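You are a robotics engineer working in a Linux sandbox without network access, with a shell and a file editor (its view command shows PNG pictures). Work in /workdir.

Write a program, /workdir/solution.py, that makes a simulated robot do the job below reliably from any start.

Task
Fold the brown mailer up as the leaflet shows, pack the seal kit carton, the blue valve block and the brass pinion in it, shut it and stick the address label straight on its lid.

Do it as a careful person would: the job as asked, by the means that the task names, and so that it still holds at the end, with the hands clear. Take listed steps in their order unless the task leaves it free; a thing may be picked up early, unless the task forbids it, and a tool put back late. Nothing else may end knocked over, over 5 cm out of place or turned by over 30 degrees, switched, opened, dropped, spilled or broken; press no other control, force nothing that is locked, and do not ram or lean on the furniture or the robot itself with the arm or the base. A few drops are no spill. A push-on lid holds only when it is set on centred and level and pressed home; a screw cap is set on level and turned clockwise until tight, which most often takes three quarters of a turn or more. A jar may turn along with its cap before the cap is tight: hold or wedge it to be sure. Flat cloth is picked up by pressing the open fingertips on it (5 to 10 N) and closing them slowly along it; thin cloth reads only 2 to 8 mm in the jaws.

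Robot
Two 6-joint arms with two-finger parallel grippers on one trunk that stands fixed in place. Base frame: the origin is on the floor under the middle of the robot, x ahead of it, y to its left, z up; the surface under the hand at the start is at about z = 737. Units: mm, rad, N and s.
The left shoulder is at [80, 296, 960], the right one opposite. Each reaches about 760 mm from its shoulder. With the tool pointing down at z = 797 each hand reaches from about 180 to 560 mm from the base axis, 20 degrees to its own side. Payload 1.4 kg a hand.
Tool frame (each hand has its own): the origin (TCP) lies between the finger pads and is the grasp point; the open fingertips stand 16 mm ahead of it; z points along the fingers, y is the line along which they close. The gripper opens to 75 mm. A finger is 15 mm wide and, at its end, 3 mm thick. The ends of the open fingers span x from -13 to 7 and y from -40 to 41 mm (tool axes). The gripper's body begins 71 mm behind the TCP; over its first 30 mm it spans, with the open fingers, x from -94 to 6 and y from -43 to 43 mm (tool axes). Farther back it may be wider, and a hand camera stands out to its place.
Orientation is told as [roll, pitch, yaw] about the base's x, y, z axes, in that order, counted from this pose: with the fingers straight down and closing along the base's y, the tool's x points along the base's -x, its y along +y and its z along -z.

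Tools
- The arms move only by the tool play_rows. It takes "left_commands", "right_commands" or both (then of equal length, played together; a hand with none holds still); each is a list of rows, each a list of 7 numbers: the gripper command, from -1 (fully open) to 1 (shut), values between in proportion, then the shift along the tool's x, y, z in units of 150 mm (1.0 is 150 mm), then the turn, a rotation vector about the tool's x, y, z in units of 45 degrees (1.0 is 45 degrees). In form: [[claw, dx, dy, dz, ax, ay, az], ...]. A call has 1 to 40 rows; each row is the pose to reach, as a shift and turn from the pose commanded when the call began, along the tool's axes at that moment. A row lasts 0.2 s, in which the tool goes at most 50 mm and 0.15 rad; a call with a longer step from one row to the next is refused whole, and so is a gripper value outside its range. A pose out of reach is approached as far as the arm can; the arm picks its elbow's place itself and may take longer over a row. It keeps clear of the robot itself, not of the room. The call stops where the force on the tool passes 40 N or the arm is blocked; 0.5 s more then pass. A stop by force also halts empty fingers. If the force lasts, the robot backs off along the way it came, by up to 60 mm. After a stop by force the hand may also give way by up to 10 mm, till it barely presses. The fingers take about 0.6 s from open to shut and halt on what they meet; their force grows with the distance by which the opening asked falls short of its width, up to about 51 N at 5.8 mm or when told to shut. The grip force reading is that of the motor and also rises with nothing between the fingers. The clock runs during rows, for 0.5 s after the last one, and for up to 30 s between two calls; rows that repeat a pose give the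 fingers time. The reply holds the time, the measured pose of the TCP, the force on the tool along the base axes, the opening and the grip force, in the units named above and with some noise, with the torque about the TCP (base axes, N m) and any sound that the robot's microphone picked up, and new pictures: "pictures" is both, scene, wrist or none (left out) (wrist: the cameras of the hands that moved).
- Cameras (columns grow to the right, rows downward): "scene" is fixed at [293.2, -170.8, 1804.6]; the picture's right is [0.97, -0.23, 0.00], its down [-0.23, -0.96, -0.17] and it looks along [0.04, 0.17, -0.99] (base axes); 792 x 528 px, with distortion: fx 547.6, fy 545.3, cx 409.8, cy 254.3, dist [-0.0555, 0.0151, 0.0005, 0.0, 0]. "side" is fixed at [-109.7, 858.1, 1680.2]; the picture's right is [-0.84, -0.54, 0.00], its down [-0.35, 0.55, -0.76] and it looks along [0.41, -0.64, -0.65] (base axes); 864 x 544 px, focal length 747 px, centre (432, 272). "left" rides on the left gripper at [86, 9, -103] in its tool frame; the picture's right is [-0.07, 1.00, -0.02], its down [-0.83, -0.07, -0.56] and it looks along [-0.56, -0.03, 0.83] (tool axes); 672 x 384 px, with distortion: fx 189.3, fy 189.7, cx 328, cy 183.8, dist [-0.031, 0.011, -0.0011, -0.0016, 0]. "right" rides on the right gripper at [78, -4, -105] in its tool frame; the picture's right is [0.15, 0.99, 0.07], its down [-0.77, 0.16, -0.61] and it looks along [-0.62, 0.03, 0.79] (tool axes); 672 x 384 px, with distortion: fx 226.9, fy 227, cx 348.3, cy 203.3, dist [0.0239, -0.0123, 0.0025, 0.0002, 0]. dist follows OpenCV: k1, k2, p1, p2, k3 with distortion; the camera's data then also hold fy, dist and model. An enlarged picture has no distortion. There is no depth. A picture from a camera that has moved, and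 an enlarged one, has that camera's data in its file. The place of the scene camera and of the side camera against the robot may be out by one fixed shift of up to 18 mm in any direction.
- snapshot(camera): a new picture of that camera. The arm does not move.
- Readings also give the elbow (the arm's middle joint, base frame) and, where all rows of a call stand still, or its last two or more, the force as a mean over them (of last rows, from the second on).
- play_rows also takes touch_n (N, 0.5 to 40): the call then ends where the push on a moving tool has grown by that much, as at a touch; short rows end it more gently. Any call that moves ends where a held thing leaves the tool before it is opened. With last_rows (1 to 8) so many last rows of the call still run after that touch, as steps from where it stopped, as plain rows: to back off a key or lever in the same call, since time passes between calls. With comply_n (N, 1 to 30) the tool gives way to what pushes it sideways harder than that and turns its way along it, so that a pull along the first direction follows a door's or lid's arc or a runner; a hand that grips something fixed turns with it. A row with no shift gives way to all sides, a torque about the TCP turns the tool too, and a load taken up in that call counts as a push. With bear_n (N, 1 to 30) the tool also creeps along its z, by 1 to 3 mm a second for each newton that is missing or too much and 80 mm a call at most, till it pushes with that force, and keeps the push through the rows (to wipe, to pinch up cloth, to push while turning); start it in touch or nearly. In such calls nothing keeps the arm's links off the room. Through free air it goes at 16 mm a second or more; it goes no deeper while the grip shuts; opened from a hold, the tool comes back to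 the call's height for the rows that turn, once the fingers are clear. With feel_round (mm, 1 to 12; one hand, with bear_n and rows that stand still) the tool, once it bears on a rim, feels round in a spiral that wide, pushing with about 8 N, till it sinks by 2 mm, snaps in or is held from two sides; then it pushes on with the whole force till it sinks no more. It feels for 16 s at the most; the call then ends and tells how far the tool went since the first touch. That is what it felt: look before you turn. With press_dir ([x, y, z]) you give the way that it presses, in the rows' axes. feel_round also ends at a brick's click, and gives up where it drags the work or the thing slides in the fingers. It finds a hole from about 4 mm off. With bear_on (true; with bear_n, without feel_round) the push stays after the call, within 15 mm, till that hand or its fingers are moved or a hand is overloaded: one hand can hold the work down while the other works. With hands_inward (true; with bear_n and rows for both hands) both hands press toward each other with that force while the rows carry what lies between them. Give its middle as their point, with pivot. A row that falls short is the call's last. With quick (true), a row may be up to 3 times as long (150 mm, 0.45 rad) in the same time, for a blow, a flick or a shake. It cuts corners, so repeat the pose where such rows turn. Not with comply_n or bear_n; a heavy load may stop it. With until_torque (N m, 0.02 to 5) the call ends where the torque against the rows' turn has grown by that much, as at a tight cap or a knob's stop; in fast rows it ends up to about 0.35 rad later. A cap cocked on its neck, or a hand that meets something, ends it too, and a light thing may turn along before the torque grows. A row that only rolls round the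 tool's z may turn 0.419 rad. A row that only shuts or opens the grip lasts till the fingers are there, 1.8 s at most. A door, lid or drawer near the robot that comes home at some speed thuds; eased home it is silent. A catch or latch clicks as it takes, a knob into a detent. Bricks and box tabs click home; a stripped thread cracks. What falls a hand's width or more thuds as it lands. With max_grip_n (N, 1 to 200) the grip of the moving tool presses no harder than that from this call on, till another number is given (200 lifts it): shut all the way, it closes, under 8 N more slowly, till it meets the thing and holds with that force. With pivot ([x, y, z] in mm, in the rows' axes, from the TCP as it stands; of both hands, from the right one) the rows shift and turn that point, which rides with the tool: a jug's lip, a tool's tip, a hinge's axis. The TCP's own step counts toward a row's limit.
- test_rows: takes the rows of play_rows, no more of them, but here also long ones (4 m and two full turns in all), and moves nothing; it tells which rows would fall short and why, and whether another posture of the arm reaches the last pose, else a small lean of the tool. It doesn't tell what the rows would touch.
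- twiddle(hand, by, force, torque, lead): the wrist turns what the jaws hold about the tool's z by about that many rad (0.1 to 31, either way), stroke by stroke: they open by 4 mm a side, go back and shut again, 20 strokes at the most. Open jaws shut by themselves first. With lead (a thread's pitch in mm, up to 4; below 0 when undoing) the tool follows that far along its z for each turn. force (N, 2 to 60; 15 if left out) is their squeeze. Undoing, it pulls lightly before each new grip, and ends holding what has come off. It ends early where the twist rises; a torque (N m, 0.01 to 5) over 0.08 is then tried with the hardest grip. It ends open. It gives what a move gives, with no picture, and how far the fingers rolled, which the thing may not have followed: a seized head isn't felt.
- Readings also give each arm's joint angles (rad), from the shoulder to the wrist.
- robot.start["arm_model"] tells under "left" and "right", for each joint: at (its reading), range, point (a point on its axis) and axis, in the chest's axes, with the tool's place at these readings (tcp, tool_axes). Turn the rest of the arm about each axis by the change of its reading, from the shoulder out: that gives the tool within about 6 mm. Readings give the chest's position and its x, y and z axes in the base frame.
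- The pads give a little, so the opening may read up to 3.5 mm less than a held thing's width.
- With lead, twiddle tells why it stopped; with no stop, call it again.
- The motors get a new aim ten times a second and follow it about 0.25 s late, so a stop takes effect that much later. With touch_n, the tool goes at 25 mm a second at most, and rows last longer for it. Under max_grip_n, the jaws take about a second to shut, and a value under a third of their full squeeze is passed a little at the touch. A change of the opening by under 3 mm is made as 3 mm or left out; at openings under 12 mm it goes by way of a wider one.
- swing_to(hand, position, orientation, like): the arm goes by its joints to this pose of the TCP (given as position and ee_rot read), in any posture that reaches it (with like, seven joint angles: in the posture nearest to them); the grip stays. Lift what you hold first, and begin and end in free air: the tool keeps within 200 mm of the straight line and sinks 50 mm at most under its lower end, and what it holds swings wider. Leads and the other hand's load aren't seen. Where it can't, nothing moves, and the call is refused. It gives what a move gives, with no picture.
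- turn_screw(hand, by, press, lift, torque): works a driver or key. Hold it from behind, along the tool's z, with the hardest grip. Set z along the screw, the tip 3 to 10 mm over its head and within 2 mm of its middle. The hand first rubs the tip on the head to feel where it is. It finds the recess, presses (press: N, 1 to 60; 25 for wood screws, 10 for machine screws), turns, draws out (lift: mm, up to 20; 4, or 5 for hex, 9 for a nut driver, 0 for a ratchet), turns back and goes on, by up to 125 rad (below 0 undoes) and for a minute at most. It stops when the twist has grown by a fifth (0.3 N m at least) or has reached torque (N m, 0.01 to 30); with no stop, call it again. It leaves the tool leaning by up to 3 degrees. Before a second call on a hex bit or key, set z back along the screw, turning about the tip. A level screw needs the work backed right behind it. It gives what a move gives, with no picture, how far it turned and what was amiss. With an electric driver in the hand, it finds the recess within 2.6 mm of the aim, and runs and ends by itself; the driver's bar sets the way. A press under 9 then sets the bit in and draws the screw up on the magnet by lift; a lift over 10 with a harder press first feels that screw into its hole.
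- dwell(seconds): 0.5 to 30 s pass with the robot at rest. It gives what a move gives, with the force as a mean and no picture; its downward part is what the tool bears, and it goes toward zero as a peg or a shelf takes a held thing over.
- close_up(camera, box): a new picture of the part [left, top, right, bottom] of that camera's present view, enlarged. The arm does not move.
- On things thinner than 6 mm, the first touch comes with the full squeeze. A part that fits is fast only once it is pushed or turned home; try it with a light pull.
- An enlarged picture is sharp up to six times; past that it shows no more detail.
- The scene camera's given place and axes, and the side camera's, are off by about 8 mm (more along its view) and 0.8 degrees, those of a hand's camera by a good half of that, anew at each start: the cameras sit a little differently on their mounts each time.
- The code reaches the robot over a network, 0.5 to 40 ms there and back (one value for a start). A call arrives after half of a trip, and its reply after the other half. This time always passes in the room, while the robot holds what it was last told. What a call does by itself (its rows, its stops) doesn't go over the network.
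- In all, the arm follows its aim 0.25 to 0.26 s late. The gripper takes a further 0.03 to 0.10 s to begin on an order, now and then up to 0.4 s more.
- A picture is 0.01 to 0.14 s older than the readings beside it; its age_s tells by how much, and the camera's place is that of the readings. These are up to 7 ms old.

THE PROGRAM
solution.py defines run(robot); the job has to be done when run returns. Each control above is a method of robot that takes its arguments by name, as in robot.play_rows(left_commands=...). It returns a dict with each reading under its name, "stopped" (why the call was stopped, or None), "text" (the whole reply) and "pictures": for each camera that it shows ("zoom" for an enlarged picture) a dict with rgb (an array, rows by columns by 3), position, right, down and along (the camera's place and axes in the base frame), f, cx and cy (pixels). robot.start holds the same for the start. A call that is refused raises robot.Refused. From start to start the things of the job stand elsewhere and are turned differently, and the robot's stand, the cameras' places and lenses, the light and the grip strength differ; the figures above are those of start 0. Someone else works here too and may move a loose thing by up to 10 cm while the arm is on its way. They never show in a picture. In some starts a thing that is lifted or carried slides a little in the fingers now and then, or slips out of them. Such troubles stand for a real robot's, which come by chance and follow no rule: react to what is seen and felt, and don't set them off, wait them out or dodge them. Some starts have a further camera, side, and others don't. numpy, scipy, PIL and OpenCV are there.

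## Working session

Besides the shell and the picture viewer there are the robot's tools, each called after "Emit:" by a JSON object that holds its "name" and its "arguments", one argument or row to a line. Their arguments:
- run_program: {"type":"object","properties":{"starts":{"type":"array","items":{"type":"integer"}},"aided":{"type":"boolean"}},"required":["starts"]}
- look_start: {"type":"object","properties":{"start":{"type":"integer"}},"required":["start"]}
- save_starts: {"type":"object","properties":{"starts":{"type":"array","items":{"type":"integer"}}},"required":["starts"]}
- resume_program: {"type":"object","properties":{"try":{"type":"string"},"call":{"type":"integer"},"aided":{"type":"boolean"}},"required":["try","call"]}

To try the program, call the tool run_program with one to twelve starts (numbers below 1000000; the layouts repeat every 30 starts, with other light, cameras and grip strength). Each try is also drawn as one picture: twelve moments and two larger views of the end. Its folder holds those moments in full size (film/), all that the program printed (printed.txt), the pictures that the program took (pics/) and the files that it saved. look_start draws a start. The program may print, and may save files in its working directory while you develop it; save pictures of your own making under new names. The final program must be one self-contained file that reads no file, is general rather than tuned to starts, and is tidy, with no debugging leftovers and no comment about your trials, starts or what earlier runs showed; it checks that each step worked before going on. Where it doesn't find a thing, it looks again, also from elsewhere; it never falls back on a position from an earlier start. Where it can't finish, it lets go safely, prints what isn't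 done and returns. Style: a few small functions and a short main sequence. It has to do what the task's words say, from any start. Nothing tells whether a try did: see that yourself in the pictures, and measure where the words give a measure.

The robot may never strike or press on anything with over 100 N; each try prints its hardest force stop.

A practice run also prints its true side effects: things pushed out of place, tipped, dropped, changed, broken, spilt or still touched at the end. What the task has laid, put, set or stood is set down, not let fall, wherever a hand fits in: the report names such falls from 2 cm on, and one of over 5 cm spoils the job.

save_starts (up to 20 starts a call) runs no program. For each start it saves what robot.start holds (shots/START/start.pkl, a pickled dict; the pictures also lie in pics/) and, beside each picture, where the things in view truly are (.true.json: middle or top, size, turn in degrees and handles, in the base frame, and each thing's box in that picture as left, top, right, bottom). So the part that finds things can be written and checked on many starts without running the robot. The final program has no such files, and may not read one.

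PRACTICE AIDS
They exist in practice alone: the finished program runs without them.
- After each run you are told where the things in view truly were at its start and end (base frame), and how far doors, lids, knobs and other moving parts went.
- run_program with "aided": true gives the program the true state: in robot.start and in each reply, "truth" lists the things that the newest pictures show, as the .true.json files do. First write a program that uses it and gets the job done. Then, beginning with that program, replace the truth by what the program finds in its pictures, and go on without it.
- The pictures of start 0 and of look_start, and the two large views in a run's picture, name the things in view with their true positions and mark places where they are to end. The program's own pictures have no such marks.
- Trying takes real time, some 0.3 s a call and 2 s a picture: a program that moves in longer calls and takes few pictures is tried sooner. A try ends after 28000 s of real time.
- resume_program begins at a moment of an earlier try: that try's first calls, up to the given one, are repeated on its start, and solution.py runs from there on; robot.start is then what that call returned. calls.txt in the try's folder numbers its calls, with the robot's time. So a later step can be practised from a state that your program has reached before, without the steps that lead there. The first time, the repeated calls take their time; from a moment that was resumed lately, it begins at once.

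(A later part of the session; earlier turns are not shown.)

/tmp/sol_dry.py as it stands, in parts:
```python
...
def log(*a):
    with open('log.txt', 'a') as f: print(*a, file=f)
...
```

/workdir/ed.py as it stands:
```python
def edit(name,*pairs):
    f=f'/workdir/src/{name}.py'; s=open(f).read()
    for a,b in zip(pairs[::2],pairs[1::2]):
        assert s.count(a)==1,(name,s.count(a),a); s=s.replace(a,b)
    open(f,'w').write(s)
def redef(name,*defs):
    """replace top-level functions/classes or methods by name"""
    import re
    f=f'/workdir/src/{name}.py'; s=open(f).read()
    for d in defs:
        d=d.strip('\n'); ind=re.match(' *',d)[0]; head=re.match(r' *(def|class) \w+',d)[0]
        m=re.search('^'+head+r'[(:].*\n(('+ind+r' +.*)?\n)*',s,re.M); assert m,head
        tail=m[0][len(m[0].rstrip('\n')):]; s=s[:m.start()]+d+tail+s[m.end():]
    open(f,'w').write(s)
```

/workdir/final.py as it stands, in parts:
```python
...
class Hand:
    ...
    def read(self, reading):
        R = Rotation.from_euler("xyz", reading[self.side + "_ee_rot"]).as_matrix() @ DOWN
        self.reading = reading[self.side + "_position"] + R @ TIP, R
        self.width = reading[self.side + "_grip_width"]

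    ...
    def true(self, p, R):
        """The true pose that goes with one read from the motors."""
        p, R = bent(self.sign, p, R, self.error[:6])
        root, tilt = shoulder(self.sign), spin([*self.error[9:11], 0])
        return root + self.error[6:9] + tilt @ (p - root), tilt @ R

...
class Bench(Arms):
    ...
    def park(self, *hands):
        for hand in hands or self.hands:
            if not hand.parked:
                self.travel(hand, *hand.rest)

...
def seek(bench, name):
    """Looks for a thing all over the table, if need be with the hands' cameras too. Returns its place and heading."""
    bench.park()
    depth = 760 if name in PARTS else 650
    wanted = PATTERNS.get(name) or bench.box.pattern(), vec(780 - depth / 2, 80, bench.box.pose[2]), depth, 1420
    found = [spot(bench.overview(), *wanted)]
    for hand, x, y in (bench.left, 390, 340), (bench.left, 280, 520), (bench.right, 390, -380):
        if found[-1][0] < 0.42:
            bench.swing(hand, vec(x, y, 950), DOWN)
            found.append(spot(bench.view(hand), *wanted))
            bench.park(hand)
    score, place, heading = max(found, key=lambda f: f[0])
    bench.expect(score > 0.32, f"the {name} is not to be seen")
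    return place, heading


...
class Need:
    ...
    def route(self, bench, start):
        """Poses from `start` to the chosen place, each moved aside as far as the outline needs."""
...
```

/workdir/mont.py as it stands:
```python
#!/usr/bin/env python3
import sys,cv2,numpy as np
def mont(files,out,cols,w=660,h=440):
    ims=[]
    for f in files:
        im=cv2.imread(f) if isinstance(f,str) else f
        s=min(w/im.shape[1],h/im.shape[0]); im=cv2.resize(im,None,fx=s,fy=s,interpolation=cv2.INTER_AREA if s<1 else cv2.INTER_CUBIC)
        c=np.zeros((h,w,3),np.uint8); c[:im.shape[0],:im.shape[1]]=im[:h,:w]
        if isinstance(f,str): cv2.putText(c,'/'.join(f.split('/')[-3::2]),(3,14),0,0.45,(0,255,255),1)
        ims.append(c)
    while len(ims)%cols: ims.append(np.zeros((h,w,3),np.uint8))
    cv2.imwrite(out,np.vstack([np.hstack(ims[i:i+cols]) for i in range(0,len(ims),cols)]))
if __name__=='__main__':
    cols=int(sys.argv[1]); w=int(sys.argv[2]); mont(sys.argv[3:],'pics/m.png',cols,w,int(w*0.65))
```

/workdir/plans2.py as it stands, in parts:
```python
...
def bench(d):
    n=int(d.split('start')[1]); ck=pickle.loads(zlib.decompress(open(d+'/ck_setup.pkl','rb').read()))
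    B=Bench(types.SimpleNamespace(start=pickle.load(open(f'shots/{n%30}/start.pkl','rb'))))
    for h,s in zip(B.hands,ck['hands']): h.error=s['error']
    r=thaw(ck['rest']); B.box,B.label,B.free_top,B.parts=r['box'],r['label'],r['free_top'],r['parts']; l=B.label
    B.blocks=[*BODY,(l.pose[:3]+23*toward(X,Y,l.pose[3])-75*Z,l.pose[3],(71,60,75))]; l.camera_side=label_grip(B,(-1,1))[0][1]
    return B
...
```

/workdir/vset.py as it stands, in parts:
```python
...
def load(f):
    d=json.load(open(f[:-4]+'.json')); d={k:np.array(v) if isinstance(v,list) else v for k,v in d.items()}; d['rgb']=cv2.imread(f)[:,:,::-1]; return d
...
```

```bash
cd /workdir; cat > /tmp/heads.py <<'E'
import json,glob,os,re
rows={}
for d in glob.glob('shots/*'):
    try: s=int(os.path.basename(d))
    except: continue
    f=glob.glob(d+'/pics/*scene.true.json')
    if not f: continue
    t=json.load(open(f[0])); t=t if isinstance(t,list) else t.get('things',t)
    T={x['name']:x for x in t}
    m=T.get('brown mailer'); fd=[x for n,x in T.items() if 'feeder' in n or 'dispenser' in n or 'printer' in n]
    if m: rows.setdefault(s%30,[]).append((s,round(m['centre'][0]),round(m['centre'][1]),round((m['yaw']+90+180)%360-180),[round(v) for v in fd[0]['centre'][:2]] if fd else None))
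for k in sorted(rows): print(k,*sorted(rows[k])[:3])
E
python3 /tmp/heads.py; grep -l "" runs/*_start{24,54,84,114,204}/log.txt 2>/dev/null
```

```text
0 (0, 382, 15, -6, [406, -342]) (30, 382, 15, -6, None) (120, 382, 16, -6, [406, -342])
1 (1, 401, -76, 14, None) (31, 401, -76, 14, [439, -447]) (121, 401, -76, 14, None)
2 (2, 339, 9, -12, None) (32, 339, 9, -12, None) (122, 339, 9, -12, None)
3 (3, 394, -4, -13, None) (33, 394, -4, -13, None) (123, 394, -3, -13, None)
4 (4, 427, -113, -22, [565, -481]) (34, 427, -113, -22, None) (124, 427, -113, -22, [565, -481])
5 (5, 429, -20, -25, [505, -381]) (35, 429, -20, -25, [506, -381]) (125, 429, -20, -25, [505, -381])
6 (6, 317, 80, -24, None) (36, 317, 80, -24, None) (126, 317, 80, -24, None)
7 (7, 370, -35, -10, None) (37, 370, -35, -10, None) (127, 370, -35, -10, [397, -490])
8 (8, 347, 216, 4, None) (38, 347, 216, 4, None) (128, 347, 216, 4, None)
9 (9, 391, 168, 6, None) (39, 391, 168, 6, None) (129, 391, 168, 6, None)
10 (10, 453, -72, 42, None) (130, 453, -72, 42, None) (610, 453, -72, 42, None)
11 (11, 410, 33, -17, None) (131, 410, 33, -17, None) (641, 410, 33, -17, None)
12 (12, 384, 35, -14, [506, -328]) (42, 384, 35, -14, [506, -328]) (132, 384, 35, -14, [506, -328])
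13 (13, 393, 132, -2, None) (43, 393, 132, -2, None) (133, 393, 132, -2, None)
14 (14, 363, 14, 19, None) (44, 363, 14, 19, [522, -337]) (134, 363, 14, 19, None)
15 (15, 370, 93, 1, None) (45, 370, 93, 1, None) (135, 370, 93, 1, None)
16 (16, 252, 132, 17, None) (46, 252, 132, 17, None) (136, 252, 132, 17, None)
17 (17, 334, -25, 14, None) (47, 334, -25, 14, None) (137, 334, -25, 14, None)
18 (18, 471, -160, 76, None) (48, 471, -160, 76, [469, -524]) (138, 471, -160, 76, None)
19 (19, 264, -83, -6, None) (49, 264, -83, -6, None) (79, 264, -83, -6, None)
20 (20, 414, -131, -13, None) (50, 414, -131, -13, None) (1010, 414, -131, -13, [461, -536])
21 (21, 265, 191, -21, [394, -206]) (51, 265, 191, -21, [394, -206]) (81, 265, 191, -21, [394, -206])
22 (22, 347, -32, 16, None) (52, 347, -32, 16, None) (3052, 347, -32, 16, None)
23 (23, 398, 85, 16, None) (53, 398, 85, 16, [366, -383]) (5003, 398, 85, 16, None)
24 (24, 428, 63, 75, [374, -272]) (54, 428, 63, 75, [374, -272]) (7014, 428, 63, 75, [374, -272])
25 (25, 455, 52, 37, None) (55, 455, 52, 37, [459, -456]) (9025, 455, 52, 37, None)
26 (26, 433, -78, -30, None) (56, 433, -78, -30, None) (12026, 433, -78, -30, [495, -509])
27 (27, 357, -125, -18, None) (57, 357, -125, -18, None) (20007, 357, -125, -18, None)
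28 (28, 322, -18, -36, None) (58, 322, -18, -36, None) (35008, 322, -18, -36, None)
29 (29, 333, -107, -10, None) (59, 333, -107, -10, None) (50009, 333, -107, -10, None)
runs/068_start24/log.txt
runs/070_start24/log.txt
runs/073_start84/log.txt
runs/090_start114/log.txt
```

```bash
cd /workdir; for r in 070_start24 073_start84 090_start114; do echo "#### $r"; ./lg $r setup front | cut -c1-260; done; ls -d runs/*_start{18,48,78,108,138,228} 2>/dev/null;  ./lg 098_start228 setup front | cut -c1-260
```

```text
#### 070_start24
#### 070_start24
== setup call 38
plan 1 [340. 80. 743.7 -20. ] [10.2]
plan 1 [350. 80. 743.7 5. ] [-1.4]
plan 2 [330. 100. 743.7 0. ] [6.4 6.4]
plan 2 [320. 100. 743.7 10. ] [8.7 8.5]
plan 1 [380. 60. 743.7 -25. ] [-1.]
plan 4 [400. 160. 743.7 10. ] [16.5 23.5 23.5 15.3]
plan 2 [430. 20. 743.7 0. ] [9. 12.6]
 pinion 0.84 n-1 [282. 397.] 40 err [0.8 -3.3] 42
[grip] 70 l=(282,225,2 e 1,-0,-0 w33 F0,0,-0.1 N2) r=(-695,261,217 e -1,1,-1 w75 F-0.1,0.3,-0.7 N2)
aside pinion [390. 440. 743.7] 22.98871680208064
[down] 74 l=(352,132,2 e -1,-1,-1 w33 F-0.1,0,-0.5 N2) pinion=355,135,8,-34,0
== layout call 47
 loc k3 0.79 [429. 67. 75.] err [0.2 0.1 0. ]
[drag] 86 l=(123,60,-4 e 1,-10,0 w0 F-0.7,-3.3,-7.8 N11) r=(-151,82,-2 e -4,12,1 w0 F-0.2,5.3,-4.7 N7) box=420,58,742,67,0
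[drag] 88 l=(123,48,-4 e 3,-1,-0 w0 F-0.6,-3.2,-7.8 N7) r=(-153,97,-2 e -8,6,1 w0 F-0.5,4.4,-5.1 N9) box=428,55,742,66,0
 loc k4 0.09 [352. 81. 35.] err [-77.2 21.2 -31.5]
 loc k5 0.77 [429. 60. 67.] err [0.2 0.6 0.7]
[drag] 105 l=(134,78,-4 e -1,1,0 w0 F0.1,-2.8,-7.5 N13) r=(-150,67,-2 e 2,18,0 w0 F0.4,6.6,-5.2 N10) box=412,60,742,55,0
[drag] 107 l=(133,78,-4 e -1,6,0 w0 F0.2,-2.9,-7.6 N8) r=(-146,88,-2 e 4,16,0 w0 F0.7,6.3,-6.4 N7)
 loc k6 0.08 [342. 99. 23.] err [-71.2 35.2 -31.9]
 loc k7 0.76 [414. 65. 56.] err [0.7 0.5 0.2]
[drag] 124 l=(114,99,-4 e 6,-6,-0 w0 F0.5,-3.3,-7.6 N7) r=(-156,31,0 e -3,15,-2 w0 F-1.0,5.5,-7.6 N12) box=372,64,742,34,0
[drag] 126 l=(121,91,-4 e 7,-0,-0 w0 F1.0,-2.9,-7.3 N6) r=(-158,46,0 e -6,17,-2 w0 F-0.6,5.3,-7.7 N11) box=370,65,742,31,0
 loc k8 0.05 [340. 66. 14.] err [-31.4 -2.7 -17.7]
 loc k9 0.81 [372. 69. 31.] err [0.8 -0.2 0. ]
[drag] 142 l=(51,152,-2 e 32,-27,1 w0 F3.1,-5.5,-13.8 N19) r=(-111,-75,0 e -10,2,-1 w0 F-4.1,0.2,-6.4 N8) box=349,73,742,13,0
[drag] 144 l=(58,141,-3 e 40,-39,1 w0 F3.2,-6.4,-13.9 N20) r=(-123,-74,-0 e -6,2,-1 w0 F-3.9,0.3,-6.8 N8) box=350,67,742,10,0
 loc k10 0.05 [345. 76. -7.] err [-6. 4.9 -17. ]
 loc k11 0.86 [351. 70. 10.] err [0.4 -0.2 0. ]
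[drag] 160 l=(64,137,-4 e 9,-6,0 w0 F3.4,-2.5,-8.4 N11) r=(-73,-114,0 e -6,-0,-1 w0 F-2.6,2.1,-8.1 N9) box=346,74,742,-4,0
[drag] 162 l=(75,130,-4 e 4,-6,0 w0 F3.1,-2.7,-8.5 N10) r=(-80,-113,0 e -2,-7,-1 w0 F-2.6,1.2,-7.8 N8) box=347,73,742,-7,0
 loc k12 0.88 [348. 77. -6.] err [0.2 0.1 0.7]
 cal 3406 15 [349.6 77.2 744.5 -6.2] [2.6 4.2 4. 0.8] [12.6 9.1 -3.1 0.5 1. -0.1] [-0.1 -0.3 0. 1.6 1.4 -0.6] [0.7 0.4 -0.2 1.2 1. 3. ]
== front call 144
#### 073_start84
#### 073_start84
== setup call 38
plan (330,80,-20) 9b (340,80,15) 1c (330,80,0) 6 6 7 6 6c (440,40,15) 7 10 10 10 (450,20,0) 10 13
== layout call 38
 pinion 0.55 n-1 [274. 399.] 40 err [-0.3 0.3] -48
[grip] 71 l=(285,227,4 e 0,0,-2 w33 F0.8,0.2,-2.1 N0) r=(-692,246,215 e -1,-0,2 w75 F-0.2,0,1.4 N2) pinion=287,225,8,13,0
aside pinion [400. 430. 742.9] 85.0
[down] 77 l=(350,112,4 e -2,1,-3 w33 F-0.5,0.2,-1.3 N9) pinion=353,111,8,93,0
 pinion 0.85 n1 [402. 434.] 30 err [-1.9 -0.8] 42
 loc k3 0.97 [418. 64. 75.] err [-0.1 0.1 -0. ]
[drag] 94 l=(130,48,-0 e -1,-13,-0 w0 F2.0,-2.5,-8.5 N11) r=(-151,66,-1 e 3,14,2 w0 F1.7,5.4,-3.8 N8) box=427,57,742,64,0
[drag] 97 l=(131,38,-0 e -9,-29,-0 w0 F0.9,-3.5,-9.2 N12) r=(-146,81,-0 e -1,10,2 w0 F1.6,4.4,-4.7 N7) box=434,57,742,64,0
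 loc k4 0.08 [348. 85. 31.] err [-76.6 26.8 -32.3]
 loc k5 0.97 [424. 59. 64.] err [-0.1 1. 0. ]
[drag] 120 l=(122,94,0 e 9,-10,-0 w0 F1.3,-4.0,-7.9 N13) r=(-156,57,-1 e 7,11,2 w0 F0.6,5.5,-6.1 N9) box=409,56,742,52,0
[drag] 122 l=(131,80,0 e 11,-3,-0 w0 F2.0,-3.3,-7.4 N7) r=(-154,70,-1 e 20,12,3 w0 F1.8,5.4,-7.8 N10) box=412,56,742,52,0
 loc k6 0.08 [333. 98. 20.] err [-69.7 41.2 -32.2]
 loc k7 0.96 [402. 58. 52.] err [-0.3 0.7 -0.1]
[drag] 145 l=(77,159,1 e 13,-19,-1 w0 F3.9,-4.9,-14.1 N13) r=(-121,-40,2 e -2,-2,0 w0 F-2.9,1.4,-6.7 N8) box=374,65,742,27,0
[drag] 148 l=(85,149,1 e 17,-30,-0 w0 F4.0,-5.5,-14.7 N17) r=(-125,-40,1 e 3,-10,1 w0 F-2.5,0.9,-7.3 N6) box=375,64,742,25,0
 loc k8 0.05 [357. 70. 7.] err [-8.6 5.1 -16.4]
 loc k9 0.94 [365. 65. 25.] err [-0.1 1. 0.7]
[drag] 170 l=(53,143,1 e 27,-20,-0 w0 F4.9,-4.2,-13.3 N16) r=(-107,-82,1 e -11,5,-1 w0 F-3.6,3.1,-6.0 N9) box=360,71,742,8,0
[drag] 173 l=(79,120,0 e 18,-14,0 w0 F4.0,-3.9,-11.1 N15) r=(-121,-72,2 e -6,-4,-1 w0 F-2.6,1.8,-7.2 N8) box=366,67,742,0,0
 loc k10 0.07 [331. 71. -15.] err [-25.2 2.6 -14.7]
 loc k11 0.95 [356. 69. -0.] err [-0. 0.5 0.2]
[drag] 194 l=(28,141,-0 e 5,-1,-0 w0 F3.3,-1.5,-8.1 N9) r=(-58,-124,2 e -8,1,-0 w0 F-3.9,1.4,-6.6 N8) box=357,71,742,-8,0
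[drag] 197 l=(34,140,-0 e 3,0,-0 w0 F3.3,-1.4,-8.0 N9) r=(-69,-122,1 e -3,-2,-0 w0 F-3.3,0.9,-7.1 N7) box=356,71,742,-10,0
 loc k12 0.93 [346. 73. -10.] err [-0.3 0.7 -0.1]
 cal 4272 15 [349.3 72.6 742.1 -10.3] [-6.7 1.6 1.6 -0.3] [-0.9 1.5 -7.3 0. -0.2 0.2] [-0.4 0.3 0.2 1.5 1.2 -1. ] [-0.2 0.6 0.7 0.7 1.6 2.6]
== front call 166
#### 090_start114
#### 090_start114
== setup call 38
plan (330,80,-20) 8b (350,80,-25) 7d (310,140,0) 5 5 (300,140,-5) 11 11 6c (400,80,15) 9 (420,20,0) 37 37 39 9 13 34
== layout call 38
 pinion 0.80 n-1 [276. 394.] 50 err [0.8 -3.6] -37
[grip] 73 l=(282,226,1 e 0,-0,0 w33 F0.1,0.1,0.1 N1) r=(-691,241,217 e -2,1,0 w75 F-0.3,0.3,0.1 N2)
aside pinion [480. 450. 742.5] 80.0
[down] 77 l=(390,43,3 e -1,0,-3 w33 F-0.1,0.1,-1.1 N8) pinion=393,47,10,-33,1
 pinion 0.75 n1 [476. 454.] 16 err [-1.7 -1.3] -25
 carton 0.59 n-1 [242. 508.] 8 err [-0.2 -1.4] -0
[grip] 95 l=(382,289,1 e 0,-1,0 w45 F0,0.0,0.3 N1) carton=386,290,8,-67,0 pinion=394,48,8,-33,0
aside carton [330. 490. 742.5] 92.0
[down] 98 l=(390,199,3 e -2,-0,-3 w45 F-0.4,-0.1,-1.4 N1) carton=394,201,10,-40,0
 carton 0.51 n1 [327. 496.] 34 err [-2.5 -0.6] -0
 loc k4 0.96 [418. 63. 74.] err [-0.1 0.2 -0. ]
[drag] 120 l=(84,46,-0 e -3,-5,3 w0 F-2.0,-3.1,-6.7 N12) r=(-131,74,-0 e -1,5,3 w0 F-0.7,3.7,-4.9 N8) box=390,42,742,57,0
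[drag] 121 l=(81,40,-0 e -3,-5,3 w0 F-1.9,-3.0,-6.6 N8) r=(-133,79,0 e 1,4,3 w0 F-0.4,3.6,-5.5 N7) box=389,39,742,56,0
 loc k5 0.06 [354. 55. 34.] err [-24.9 15.8 -21.5]
 loc k6 0.95 [378. 40. 56.] err [-0.1 0.9 0. ]
[drag] 146 l=(106,107,-0 e 2,-5,3 w0 F-1.6,1.5,-6.0 N8) r=(-113,51,1 e 0,7,2 w0 F-1.6,4.1,-6.0 N8) box=337,56,742,34,0
[drag] 148 l=(106,108,-1 e 7,-16,4 w0 F-1.3,0.8,-6.0 N8) r=(-115,58,0 e 6,10,3 w0 F-0.8,3.3,-7.0 N7) box=334,56,742,33,0
 loc k7 0.04 [309. 57. 16.] err [-14.8 0.8 -16.5]
 loc k8 0.92 [323. 58. 32.] err [-0.2 0.9 -0.1]
[drag] 173 l=(131,93,0 e 6,-14,3 w0 F2.1,-3.9,-8.4 N11) r=(-80,-100,0 e 0,2,3 w0 F-2.2,1.6,-6.6 N8) box=301,65,742,7,0
[drag] 175 l=(141,75,0 e -1,-9,3 w0 F1.1,-3.4,-6.9 N7) r=(-85,-97,0 e 8,2,3 w0 F-1.8,1.7,-7.0 N8) box=304,66,742,4,0
 loc k9 0.91 [294. 67. 3.] err [0.3 0.3 0.7]
[drag] 199 l=(121,133,-0 e 1,-2,3 w0 F2.8,-0.6,-6.0 N7) r=(20,-130,1 e -3,-0,2 w0 F-2.3,1.5,-6.3 N6) box=325,78,742,-12,0
[drag] 200 l=(125,131,-0 e -5,-2,3 w0 F2.6,-0.8,-6.2 N7) r=(18,-130,0 e -4,-2,3 w0 F-2.4,1.2,-5.7 N8)
 loc k10 0.95 [317. 81. -14.] err [0.7 1. -0. ]
[drag] 223 l=(44,142,-0 e 2,-1,3 w0 F3.2,-0.2,-6.2 N11) r=(38,-144,0 e 3,2,3 w0 F-2.0,-0.9,-6.7 N7) box=334,79,742,-18,0
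[drag] 224 l=(48,142,-0 e -2,-4,3 w0 F3.1,-0.5,-6.5 N7) r=(39,-145,-0 e 9,7,3 w0 F-1.7,-0.6,-6.7 N9)
 loc k11 0.92 [325. 80. -19.] err [0.1 0.4 -0. ]
 cal 4019 13 [329.1 79.2 741. -18.5] [-5.9 0.2 0.5 -0.5] [11.1 -6.9 -4.9 0.1 -0.2 0.4] [-0.5 0.5 0.3 1.5 1.2 -0.4] [-0.7 0.8 0.4 0.7 1.8 2.5]
== front call 202
runs/065_start18
runs/068_start18
runs/070_start18
runs/086_start18
runs/094_start108
runs/098_start228
#### 098_start228
== setup call 38
plan (390,0,-5) 10b 18a 25 25 20 11 7a 11 30 34 38 4 11 38
== layout call 38
 block 0.73 n-1 [340. 198.] 162 err [2.6 -1.2] -2
[grip] 88 l=(314,204,1 e -0,1,0 w31 F0.1,0.1,0.3 N1) r=(-483,365,217 e 1,-1,1 w75 F0.1,-0.1,0.8 N3)
aside block [420. 400. 741.8] 143.0
[down] 91 l=(530,174,3 e 0,1,-3 w31 F-0.1,0,-1.4 N8) block=530,181,8,-61,0
 block 0.84 n1 [418. 396.] 14 err [3.5 -5. ] -2
 carton 0.57 n-1 [477. 258.] 48 err [1.2 -5.6] -2
[grip] 113 l=(406,87,2 e -1,-0,-1 w44 F0.1,0.1,-0.5 N2) carton=412,91,8,-28,0
aside carton [490. 450. 741.8] 85.0
[down] 116 l=(596,118,4 e -1,0,-4 w44 F0.6,-1.0,-2.4 N5) carton=598,123,8,-57,0
 carton 0.68 n1 [489. 448.] 20 err [3. -6.2] 0
 loc k4 0.90 [467. -156. 77.] err [0.1 0. -0. ]
[drag] 140 l=(198,32,0 e -4,-7,3 w0 F1.9,-2.4,-8.2 N11) r=(-46,81,0 e 5,8,3 w0 F1.6,4.0,-5.2 N8) box=451,-104,739,56,0
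[drag] 142 l=(198,30,-0 e -13,-18,3 w0 F-0.1,-4.2,-10.6 N13) r=(-41,92,0 e 5,4,3 w0 F1.7,3.7,-5.8 N6) box=450,-102,739,55,0
 loc k5 0.04 [437. -99. 39.] err [-8. -0.9 -16.3]
 loc k6 0.93 [445. -99. 55.] err [-0.4 -0.9 -0.6]
[drag] 167 l=(167,89,-0 e -4,-2,3 w0 F2.0,-1.5,-7.0 N9) r=(-80,57,-1 e 1,9,4 w0 F0.2,3.9,-6.3 N8) box=425,-51,739,29,0
[drag] 168 l=(166,88,-1 e -11,-5,4 w0 F1.1,-1.7,-7.4 N7) r=(-80,68,-1 e 2,4,4 w0 F-0.1,3.5,-5.7 N6) box=421,-49,739,28,0
 loc k7 0.97 [416. -47. 28.] err [0.5 -1. -0.5]
[drag] 192 l=(101,168,-1 e -3,-3,4 w0 F2.6,-0.5,-6.5 N8) r=(-83,-51,-1 e -4,6,4 w0 F-2.2,2.8,-6.3 N8) box=402,-10,739,3,0
[drag] 193 l=(100,167,-0 e -7,-6,3 w0 F2.1,-1.0,-7.3 N7) r=(-89,-44,-1 e 1,4,4 w0 F-2.3,2.6,-5.7 N6) box=399,-8,739,2,0
 loc k8 0.97 [394. -6. 2.] err [0.8 -1.2 -0.2]
[drag] 216 l=(26,146,-0 e 2,-2,3 w0 F2.9,0.4,-6.2 N9) r=(-17,-135,-1 e -1,3,4 w0 F-3.0,0.9,-6.4 N9) box=397,-5,739,-3,0
[drag] 217 l=(28,146,-1 e 3,-6,4 w0 F2.9,-0.2,-6.5 N7) r=(-19,-134,-1 e 1,7,4 w0 F-3.2,1.5,-6.7 N7)
 loc k9 0.97 [392. -1. -3.] err [0.2 -0.7 -0.5]
 cal 4407 15 [394.4 -1.2 739.5 -3. ] [-2.6 2.8 2. -0. ] [-8.1 -9.3 -19.5 0.4 0.1 0.2] [-0.4 0.4 0.4 1.6 2.2 -0.8] [0.3 0.3 -0.1 -2.1 -0.4 2.4]
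== front call 192
```

```bash
cd /workdir; cat > /tmp/e.py <<'E'
exec(open('/workdir/ed.py').read())
edit('find', """        bench.park()
        slide(bench, [pose""", """        bench.park()
        log('  route', *('(%.0f,%.0f,%.0f)' % tuple(p[[0, 1, 3]]) for p in need.route(bench, bench.box.pose)))  #DEV
        slide(bench, [pose""")
E
python3 /tmp/e.py; ./mk stop=front
```

```text
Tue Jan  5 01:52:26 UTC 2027
```

Emit:
{"name": "run_program", "arguments": {
  "starts": [234,204],
  "aided": true
}}

```text
start 234: the program ran to its end; ended at 416 s after 282 calls; force stops 0; side effects: none; picture: runs/101_start234/film.png
truly, at the start (base frame, mm): brown mailer middle [428.0, 63.0, 742.0], turned -15.0 degrees; seal kit carton middle [248.0, 508.0, 749.0], turned 9.0 degrees; brown mailer inside top [429.0, 66.0, 743.0], turned -15.0 degrees; blue valve block middle [430.0, 522.0, 748.0], turned 170.0 degrees; brass pinion middle [283.0, 397.0, 748.0], turned 88.0 degrees; address label middle [339.0, -269.0, 815.0], turned -96.0 degrees; label feeder middle [374.0, -272.0, 778.0], turned -96.0 degrees; brown mailer front wall middle [401.0, -37.0, 742.0], turned to 0.0 degrees (shut 90.0, open 0.0); brown mailer left front ear middle [271.0, 0.0, 742.0], turned to -0.0 degrees (shut 90.0, open 0.0); brown mailer right front ear middle [532.0, -71.0, 742.0], turned to -0.0 degrees (shut 90.0, open 0.0); brown mailer left lid wing middle [362.0, 293.0, 742.0], turned to 0.0 degrees (shut 90.0, open 0.0)
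truly, at the end (base frame, mm): brown mailer middle [333.0, 77.0, 742.0], turned -110.0 degrees; seal kit carton middle [361.0, 463.0, 749.0], turned 29.0 degrees; brown mailer inside top [336.0, 76.0, 744.0], turned -110.0 degrees; blue valve block middle [430.0, 522.0, 748.0], turned 170.0 degrees; brass pinion middle [283.0, 397.0, 748.0], turned 88.0 degrees; address label middle [339.0, -269.0, 815.0], turned -96.0 degrees
truly, parts that move: brown mailer front wall turns from 90 (shut) to 0 (open) degrees: 0 at the start, 0 to 0 on the way, 0 at the end; brown mailer left front ear turns from 90 (shut) to 0 (open) degrees: -0 at the start, -0 to 0.1 on the way, 0 at the end; brown mailer right front ear turns from 90 (shut) to 0 (open) degrees: -0 at the start, -0 to 0.1 on the way, 0 at the end; brown mailer left lid wing turns from 90 (shut) to 0 (open) degrees: 0 at the start, 0 to 0.1 on the way, 0 at the end; brown mailer back wall turns from 90 (shut) to 0 (open) degrees: -0 at the start, -0 to -0 on the way, 0 at the end; brown mailer lid turns from 90 (shut) to 0 (open) degrees: 0 at the start, 0 to 0 on the way, -0 at the end; brown mailer left back ear turns from 90 (shut) to 0 (open) degrees: 0 at the start, 0 to 0.1 on the way, 0 at the end; brown mailer left outer wall turns from 90 (shut) to 0 (open) degrees: 0 at the start, 0 to 0 on the way, -0 at the end

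start 204: the program ran to its end; ended at 279 s after 184 calls; force stops 0; side effects: none; picture: runs/101_start204/film.png
truly, at the start (base frame, mm): brown mailer middle [428.0, 63.0, 742.0], turned -15.0 degrees; seal kit carton middle [248.0, 508.0, 749.0], turned 9.0 degrees; brown mailer inside top [429.0, 66.0, 743.0], turned -15.0 degrees; blue valve block middle [430.0, 522.0, 748.0], turned 170.0 degrees; brass pinion middle [283.0, 397.0, 748.0], turned 88.0 degrees; address label middle [339.0, -269.0, 815.0], turned -96.0 degrees; label feeder middle [374.0, -272.0, 778.0], turned -96.0 degrees; brown mailer left lid wing middle [362.0, 293.0, 742.0], turned to 0.0 degrees (shut 90.0, open 0.0); brown mailer left back ear middle [325.0, 196.0, 742.0], turned to 0.0 degrees (shut 90.0, open 0.0); brown mailer left inner wall middle [212.0, 122.0, 742.0], turned to 0.0 degrees (shut 90.0, open 0.0); brown mailer left wall top middle [250.0, 111.0, 742.0], turned to 0.0 degrees (shut 90.0, open 0.0); brown mailer left outer wall middle [288.0, 101.0, 742.0], turned to 0.0 degrees (shut 90.0, open 0.0); brown mailer lid middle [482.0, 260.0, 742.0], turned to 0.0 degrees (shut 90.0, open 0.0); brown mailer back wall middle [455.0, 162.0, 742.0], turned to -0.0 degrees (shut 90.0, open 0.0); brown mailer tuck flap middle [508.0, 354.0, 742.0], turned to -0.0 degrees (shut 90.0, open 0.0); brown mailer left front ear middle [271.0, 0.0, 742.0], turned to -0.0 degrees (shut 90.0, open 0.0)
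truly, at the end (base frame, mm): brown mailer middle [334.0, 77.0, 742.0], turned -109.0 degrees; seal kit carton middle [481.0, 459.0, 749.0], turned 21.0 degrees; brown mailer inside top [338.0, 75.0, 744.0], turned -109.0 degrees; blue valve block middle [430.0, 522.0, 748.0], turned 170.0 degrees; brass pinion middle [342.0, 490.0, 748.0], turned 52.0 degrees; address label middle [339.0, -269.0, 815.0], turned -96.0 degrees
truly, parts that move: brown mailer left lid wing turns from 90 (shut) to 0 (open) degrees: 0 at the start, 0 to 0.1 on the way, 0.1 at the end; brown mailer left back ear turns from 90 (shut) to 0 (open) degrees: 0 at the start, 0 to 0.1 on the way, 0 at the end; brown mailer left inner wall turns from 90 (shut) to 0 (open) degrees: 0 at the start, 0 to 0 on the way, 0 at the end; brown mailer left wall top turns from 90 (shut) to 0 (open) degrees: 0 at the start, 0 to 0.1 on the way, 0.1 at the end; brown mailer left outer wall turns from 90 (shut) to 0 (open) degrees: 0 at the start, 0 to 0 on the way, -0 at the end; brown mailer lid turns from 90 (shut) to 0 (open) degrees: 0 at the start, 0 to 0 on the way, -0 at the end; brown mailer back wall turns from 90 (shut) to 0 (open) degrees: -0 at the start, -0 to -0 on the way, 0 at the end; brown mailer tuck flap turns from 90 (shut) to 0 (open) degrees: -0 at the start, -0 to -0 on the way, 0 at the end
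```

```bash
cd /workdir; for r in 101_start234 101_start204; do ./lg $r setup front | cut -c1-330; done; ./mont.py 2 800 runs/101_start234/s01.jpg runs/101_start204/s01.jpg; sed -n '/^def clear_parts/,/^def [a-z_]*(/p' src/pack.py
```

```text
#### 101_start234
== setup call 38
plan (320,80,-20) 2b (340,60,-30) 6d (330,60,-15) 0 -3 (310,80,-20) 9 9 (330,60,-25) 2c (430,80,10) 9 (430,40,5) 38 38 38 11 14 33
== layout call 38
 carton 0.59 n-1 [242. 515.] 8 err [5. 4.8] -1
[grip] 84 l=(385,288,1 e 1,0,-0 w45 F0,0.1,-0.3 N2) r=(-692,246,212 e -0,1,0 w75 F-0.2,0.3,0.3 N1) carton=385,290,8,-67,0
aside carton [350. 460. 747.4] 88.0
[down] 88 l=(366,165,2 e -2,2,-2 w45 F-0.1,0.1,-1.4 N2) carton=369,168,10,-46,0
 carton 0.63 n1 [346. 466.] 28 err [-3.1 0.1] -1
 loc k3 0.95 [417. 66. 75.] err [0. 0. -0.]
 route (395,82,69) (374,83,64) (360,100,58) (346,117,53) (325,54,47) (319,71,42) (305,103,36) (291,120,30) (262,73,25) (264,74,19) (266,75,14) (261,76,8) (255,77,2) (265,
[drag] 113 l=(133,113,-3 e -7,-4,6 w0 F1.9,0.9,-4.4 N6) r=(-96,131,0 e 9,12,3 w0 F2.6,3.7,-6.5 N10) box=335,88,742,55,0
[drag] 114 l=(132,113,-3 e -21,-12,6 w0 F-1.1,0,-6.1 N7) r=(-93,136,-0 e 17,25,3 w0 F4.0,3.5,-7.7 N12) box=333,91,742,54,0
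 loc k4 0.06 [311. 105. 35.] err [-11. 11.8 -18.6]
 loc k5 0.79 [322. 93. 54.] err [0.3 0.1 0.2]
 route (306,92,49) (314,91,43) (306,90,37) (290,105,31) (258,72,26) (265,71,20) (265,70,14) (265,85,9) (257,84,3) (265,83,-3) (272,66,-9) (312,65,-14) (320,80,-20)
NOTE 10 13 right hand : row 10 (row 10: the arm would meet the robot's body; short by 11.0 mm and 0.017 rad)
NOTE 1 3 right hand : row 1 (row 1: the arm would meet the robot's body; short by 7.0 mm and 0.017 rad)
NOTE 1 2 right hand : row 1 (row 1: the arm would meet the robot's body; short by 14.0 mm and 0.035 rad)
[drag] 143 l=(83,21,-3 e -4,-3,6 w0 F-1.0,-3.0,-4.6 N10) r=(-148,-31,-1 e -15,24,4 w0 F1.0,3.1,-9.4 N8) box=295,63,742,32,0
NOTE 1 1 right hand : row 1 (row 1: the arm would meet the robot's body; short by 8.0 mm and 0.0 rad)
NOTE 1 1 right hand : row 1 (row 1: the arm would meet the robot's body; short by 8.0 mm and 0.0 rad)
[drag] 144 l=(82,11,-2 e -10,7,5 w0 F-1.2,-2.4,-4.8 N5) r=(-149,-31,-2 e -20,40,5 w0 F2.3,4.5,-12.8 N7)
 loc k6 0.05 [287. 65. 18.] err [-5.4 3.1 -14.1]
 loc k7 0.78 [292. 63. 33.] err [0.2 0.2 0.6]
 route (255,80,27) (258,82,22) (269,68,17) (263,70,12) (258,71,6) (261,73,1) (264,75,-4) (274,77,-9) (293,78,-15) (320,80,-20)
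NOTE 4 11 left hand : row 4 (row 4: the arm would meet the robot's body; short by 24.0 mm and 0.052 rad)
RETRY Failed('a pose was out of reach') lay_out:1647 make_room:960 drag:985
[exc] 169 l=(46,183,-3 e 0,-11,6 w0 F2.1,-0.6,1.4 N2) r=(-14,-107,-1 e 3,4,4 w0 F-2.9,-0.1,-6.0 N8) box=270,70,742,25,0
left hand out of reach, approached as far as the arm can: row 4 (row 4: the arm would meet the robot's body; short by 24.0 mm and 0.052 rad)
 loc k8 0.74 [259. 71. 26.] err [0.7 0.1 0.6]
 route (258,72,21) (264,73,16) (263,74,10) (262,75,5) (261,76,0) (268,77,-5) (274,78,-10) (297,79,-15) (320,80,-20)
NOTE 4 7 left hand : row 4 (row 4: the arm would meet the robot's body; short by 10.0 mm and 0.0 rad)
NOTE 3 3 left hand : row 3 (row 3: the arm would meet the robot's body; short by 12.0 mm and 0.035 rad)
[drag] 195 l=(194,29,11 e -10,12,-8 w0 F1.6,-1.4,-9.4 N6) r=(-31,-142,-2 e -1,7,5 w0 F2.2,-0.1,-5.0 N11) box=229,58,742,15,0
[drag] 196 l=(184,42,9 e -11,13,-6 w0 F1.6,-1.3,-8.2 N7) r=(-32,-140,-2 e -3,16,5 w0 F2.4,1.7,-7.0 N8)
 loc k9 0.05 [295. 78. -4.] err [76.9 17.4 -18.8]
 loc k10 0.67 [220. 60. 15.] err [1.4 -0.2 0.2]
 route (239,62,11) (242,64,7) (253,67,4) (264,69,-0) (267,71,-4) (271,73,-8) (282,76,-12) (309,78,-16) (320,80,-20)
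NOTE 6 7 left hand : row 6 (row 6: the arm would meet the robot's body; short by 7.0 mm and 0.0 rad)
[drag] 223 l=(263,63,-2 e -6,-3,5 w0 F0.7,-1.3,-5.0 N2) r=(48,-144,-1 e 14,3,4 w0 F3.0,2.4,-7.9 N13) box=251,63,742,7,0
[drag] 225 l=(263,61,-2 e -16,-4,5 w0 F0.4,-1.8,-5.4 N7) r=(49,-144,-1 e 32,12,4 w0 F5.1,3.1,-11.6 N15)
 loc k11 0.07 [318. 95. -15.] err [77.8 30. -21.7]
 loc k12 0.69 [241. 65. 8.] err [1. 0.2 0.5]
 route (252,67,4) (264,70,-0) (267,72,-4) (270,74,-8) (281,76,-12) (309,78,-16) (320,80,-20)
[drag] 251 l=(215,96,-2 e 1,-1,5 w0 F1.9,-1.1,-4.9 N9) r=(49,-138,-1 e 9,2,4 w0 F1.8,2.4,-6.6 N8) box=264,69,742,3,0
[drag] 252 l=(221,93,-2 e -8,3,5 w0 F1.1,-0.8,-3.6 N4) r=(52,-137,-1 e 22,6,4 w0 F3.8,2.6,-9.6 N11)
 loc k13 0.10 [313. 74. -12.] err [59.1 1.8 -15.5]
 loc k14 0.74 [255. 72. 4.] err [0.4 -0.2 0.7]
 route (265,73,-0) (268,75,-4) (263,76,-8) (282,77,-12) (309,79,-16) (320,80,-20)
[drag] 278 l=(187,104,-2 e 4,-0,5 w0 F2.2,-0.9,-5.1 N11) r=(48,-140,-2 e 4,1,5 w0 F1.3,1.7,-4.6 N6) box=279,76,742,-2,0
[drag] 279 l=(192,103,-2 e 1,1,5 w0 F2.1,-0.9,-5.1 N5) r=(50,-139,-2 e 9,1,5 w0 F1.7,1.6,-4.7 N7) box=282,77,742,-2,0
 loc k15 0.10 [329. 76. -18.] err [57.7 -3.2 -16.3]
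 loc k16 0.76 [272. 80. -2.] err [0.9 0.4 -0.1]
 route (266,80,-6) (267,80,-9) (285,80,-13) (310,80,-16) (320,80,-20)
[drag] 304 l=(130,127,-2 e -7,1,5 w0 F0.8,-0.4,-2.8 N3) r=(43,-146,-2 e 5,2,5 w0 F1.6,1.7,-4.7 N7) box=287,75,742,-5,0
[drag] 306 l=(127,127,-2 e -20,4,5 w0 F-0.9,-0.1,0.3 N3) r=(48,-144,-2 e 6,1,5 w0 F1.8,1.8,-4.8 N6) box=288,77,742,-4,0
 loc k17 0.09 [315. 76. -13.] err [37.6 -2.9 -9.4]
 loc k18 0.78 [278. 79. -4.] err [0.9 0.1 0.1]
 route (270,64,-7) (287,64,-10) (287,80,-14) (312,80,-17) (320,80,-20)
[drag] 331 l=(113,136,-3 e -3,-4,6 w0 F2.3,-0.7,-4.8 N6) r=(34,-153,-1 e 12,10,4 w0 F1.1,3.5,-7.8 N16) box=318,74,742,-17,0
[drag] 333 l=(113,134,-2 e -10,-7,5 w0 F2.0,-1.1,-5.2 N6) r=(34,-151,-2 e 27,26,5 w0 F3.1,5.0,-11.7 N16)
 loc k19 0.88 [308. 77. -17.] err [0.6 0.4 0.3]
RETRY Failed('the mailer does not slide to where there is room') lay_out:1647 make_room:962
[exc] 346 l=(-428,358,212 e 0,-3,1 w14 F0,-0.4,0.4 N1) r=(-116,-679,212 e -2,0,1 w14 F-0.1,0.2,0.5 N4)

 loc k20 0.88 [308. 77. -17.] err [0.6 0.3 0.3]
 route (314,78,-18) (320,80,-20)
[drag] 356 l=(35,152,-2 e -1,-4,5 w0 F2.4,0.4,-4.7 N8) r=(55,-132,-2 e -7,-2,5 w0 F0.9,1.4,-4.2 N4) box=332,77,742,-20,0
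[drag] 358 l=(37,149,-2 e -7,-9,5 w0 F2.3,-0.4,-5.1 N5) r=(55,-131,-1 e -21,-8,4 w0 F-0.5,1.5,-4.2 N6)
 loc k21 0.91 [322. 79. -20.] err [-0.2 0.1 0.4]
 cal 3730 12 [325.8 81.1 742.2 -19.6] [-7.2 4.1 1.7 0.4] [-14.6 1.8 -26.6 0. -0.1 -0. ] [0. -0. 0.8 1.3 1.3 -0.7] [-0.3 0.6 0.2 0.8 1.8 2.3]
== front call 281
#### 101_start204
== setup call 38
plan (330,80,-20) 9b (350,80,-25) 8d (310,140,0) 5 5 (300,140,-5) 11 11 6c (400,80,15) 9 (420,20,0) 38 38 38 9 13 29
== layout call 38
 pinion 0.69 n-1 [271. 399.] 22 err [0.3 -2. ] -66
[grip] 85 l=(283,226,2 e 0,0,-1 w33 F-0.1,0,-0.3 N1) r=(-692,249,213 e -2,1,3 w75 F-0.3,0.1,2.0 N1) pinion=286,228,8,11,0
aside pinion [330. 490. 743.9] 88.0
[down] 89 l=(388,190,3 e -2,1,-3 w33 F-0.3,0.3,-1.3 N1) pinion=390,194,8,-23,0
 pinion 0.78 n1 [328. 493.] 18 err [-1.1 -1.3] -34
 carton 0.70 n-1 [236. 512.] 8 err [1.5 0.8] -1
[grip] 109 l=(384,288,2 e -1,1,-1 w45 F0,0.0,-0.9 N2) carton=385,290,8,-67,0
aside carton [470. 460. 743.9] 80.0
[down] 113 l=(394,47,4 e -2,1,-4 w45 F-0.1,0.0,-1.5 N1) carton=396,50,10,-54,0
 carton 0.67 n1 [466. 463.] 20 err [-1.8 -1.2] -1
 loc k4 0.95 [418. 68. 75.] err [0. -0. 0.]
 route (412,69,69) (407,69,63) (385,70,57) (364,71,52) (358,56,46) (353,56,40) (339,73,34) (334,74,28) (328,91,22) (315,91,16) (317,76,10) (320,77,4) (314,78,-2) (309,78,
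[drag] 138 l=(102,61,0 e -6,-8,3 w0 F1.4,0.4,-7.7 N6) r=(-116,88,1 e -0,7,2 w0 F1.0,4.1,-5.6 N6) box=376,57,742,56,0
[drag] 140 l=(100,62,-0 e -15,-26,3 w0 F0.0,-0.7,-8.5 N10) r=(-115,96,1 e -3,6,2 w0 F0.9,4.0,-5.1 N8) box=373,58,742,55,0
 loc k5 0.06 [348. 77. 36.] err [-14.5 14.8 -19.8]
 loc k6 0.90 [363. 63. 55.] err [0.3 0.5 -0.2]
 route (361,64,49) (350,66,44) (347,67,38) (337,68,32) (334,70,26) (324,87,20) (313,72,15) (311,73,9) (316,75,3) (314,76,-3) (311,93,-8) (333,79,-14) (330,80,-20)
[drag] 166 l=(95,60,1 e 1,-2,2 w0 F-2.1,-1.4,-6.2 N7) r=(-130,10,1 e 5,3,2 w0 F-2.3,1.7,-7.1 N8) box=338,53,742,28,0
[drag] 167 l=(95,60,1 e 4,-5,2 w0 F-1.9,-1.8,-6.2 N7) r=(-130,10,0 e 16,7,3 w0 F-1.6,2.1,-7.9 N8)
 loc k7 0.90 [328. 57. 29.] err [0.5 -0.1 0.5]
 route (329,76,23) (313,78,18) (305,81,13) (313,83,7) (313,86,2) (313,72,-4) (314,75,-9) (330,77,-15) (330,80,-20)
[drag] 192 l=(130,98,1 e -2,-8,2 w0 F1.5,-3.7,-7.6 N11) r=(-74,-101,0 e -5,2,3 w0 F-2.7,1.2,-6.2 N10) box=313,70,742,-3,0
[drag] 193 l=(133,89,1 e -11,-8,2 w0 F0.6,-4.2,-8.0 N8) r=(-80,-99,0 e -2,1,3 w0 F-2.4,1.2,-6.3 N7) box=313,69,742,-5,0
 loc k8 0.94 [303. 74. -5.] err [0.8 0.5 -0.1]
 route (309,75,-9) (316,77,-12) (323,78,-16) (330,80,-20)
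[drag] 216 l=(83,141,0 e 6,-1,3 w0 F3.3,-0.4,-6.4 N11) r=(28,-135,1 e 2,-1,2 w0 F-1.7,0.7,-6.3 N5) box=331,76,742,-18,0
[drag] 218 l=(92,140,1 e -0,-1,2 w0 F3.2,-0.6,-6.9 N6) r=(28,-137,0 e 8,-2,3 w0 F-1.4,0.3,-5.7 N8) box=334,77,742,-19,0
 loc k9 0.93 [324. 81. -19.] err [0.5 -0.2 -0.1]
 cal 3798 13 [327.1 80.9 742.5 -18.8] [-6.9 3.9 2. 0.2] [-7.7 18.4 -2.7 0.5 -0.2 -0.3] [0.3 0.1 0.6 1.3 1.2 -0.6] [0.1 0.7 0.5 0.9 2.1 2.4]
== front call 184
def clear_parts(bench):
    """Sees to it that the parts lie out of the mailer's way, and can be picked up once it stands."""
    for _ in range(12):
        free = clearance(bench, np.array([place for place, _ in bench.parts.values()]))
        amiss = [name for name, spare in zip(bench.parts, free)
                 if spare < 68 or packing_grip(bench, name, Mailer(*bench.plan["pack the " + name].place))[1] < 6]
        if not amiss:
            break
        name = min(amiss, key=lambda name: np.linalg.norm(bench.parts[name][0] - shoulder(1)))
        set_aside(bench, name, [])
        bench.parts[name] = seek(bench, name)


def fetch(bench, name):
```

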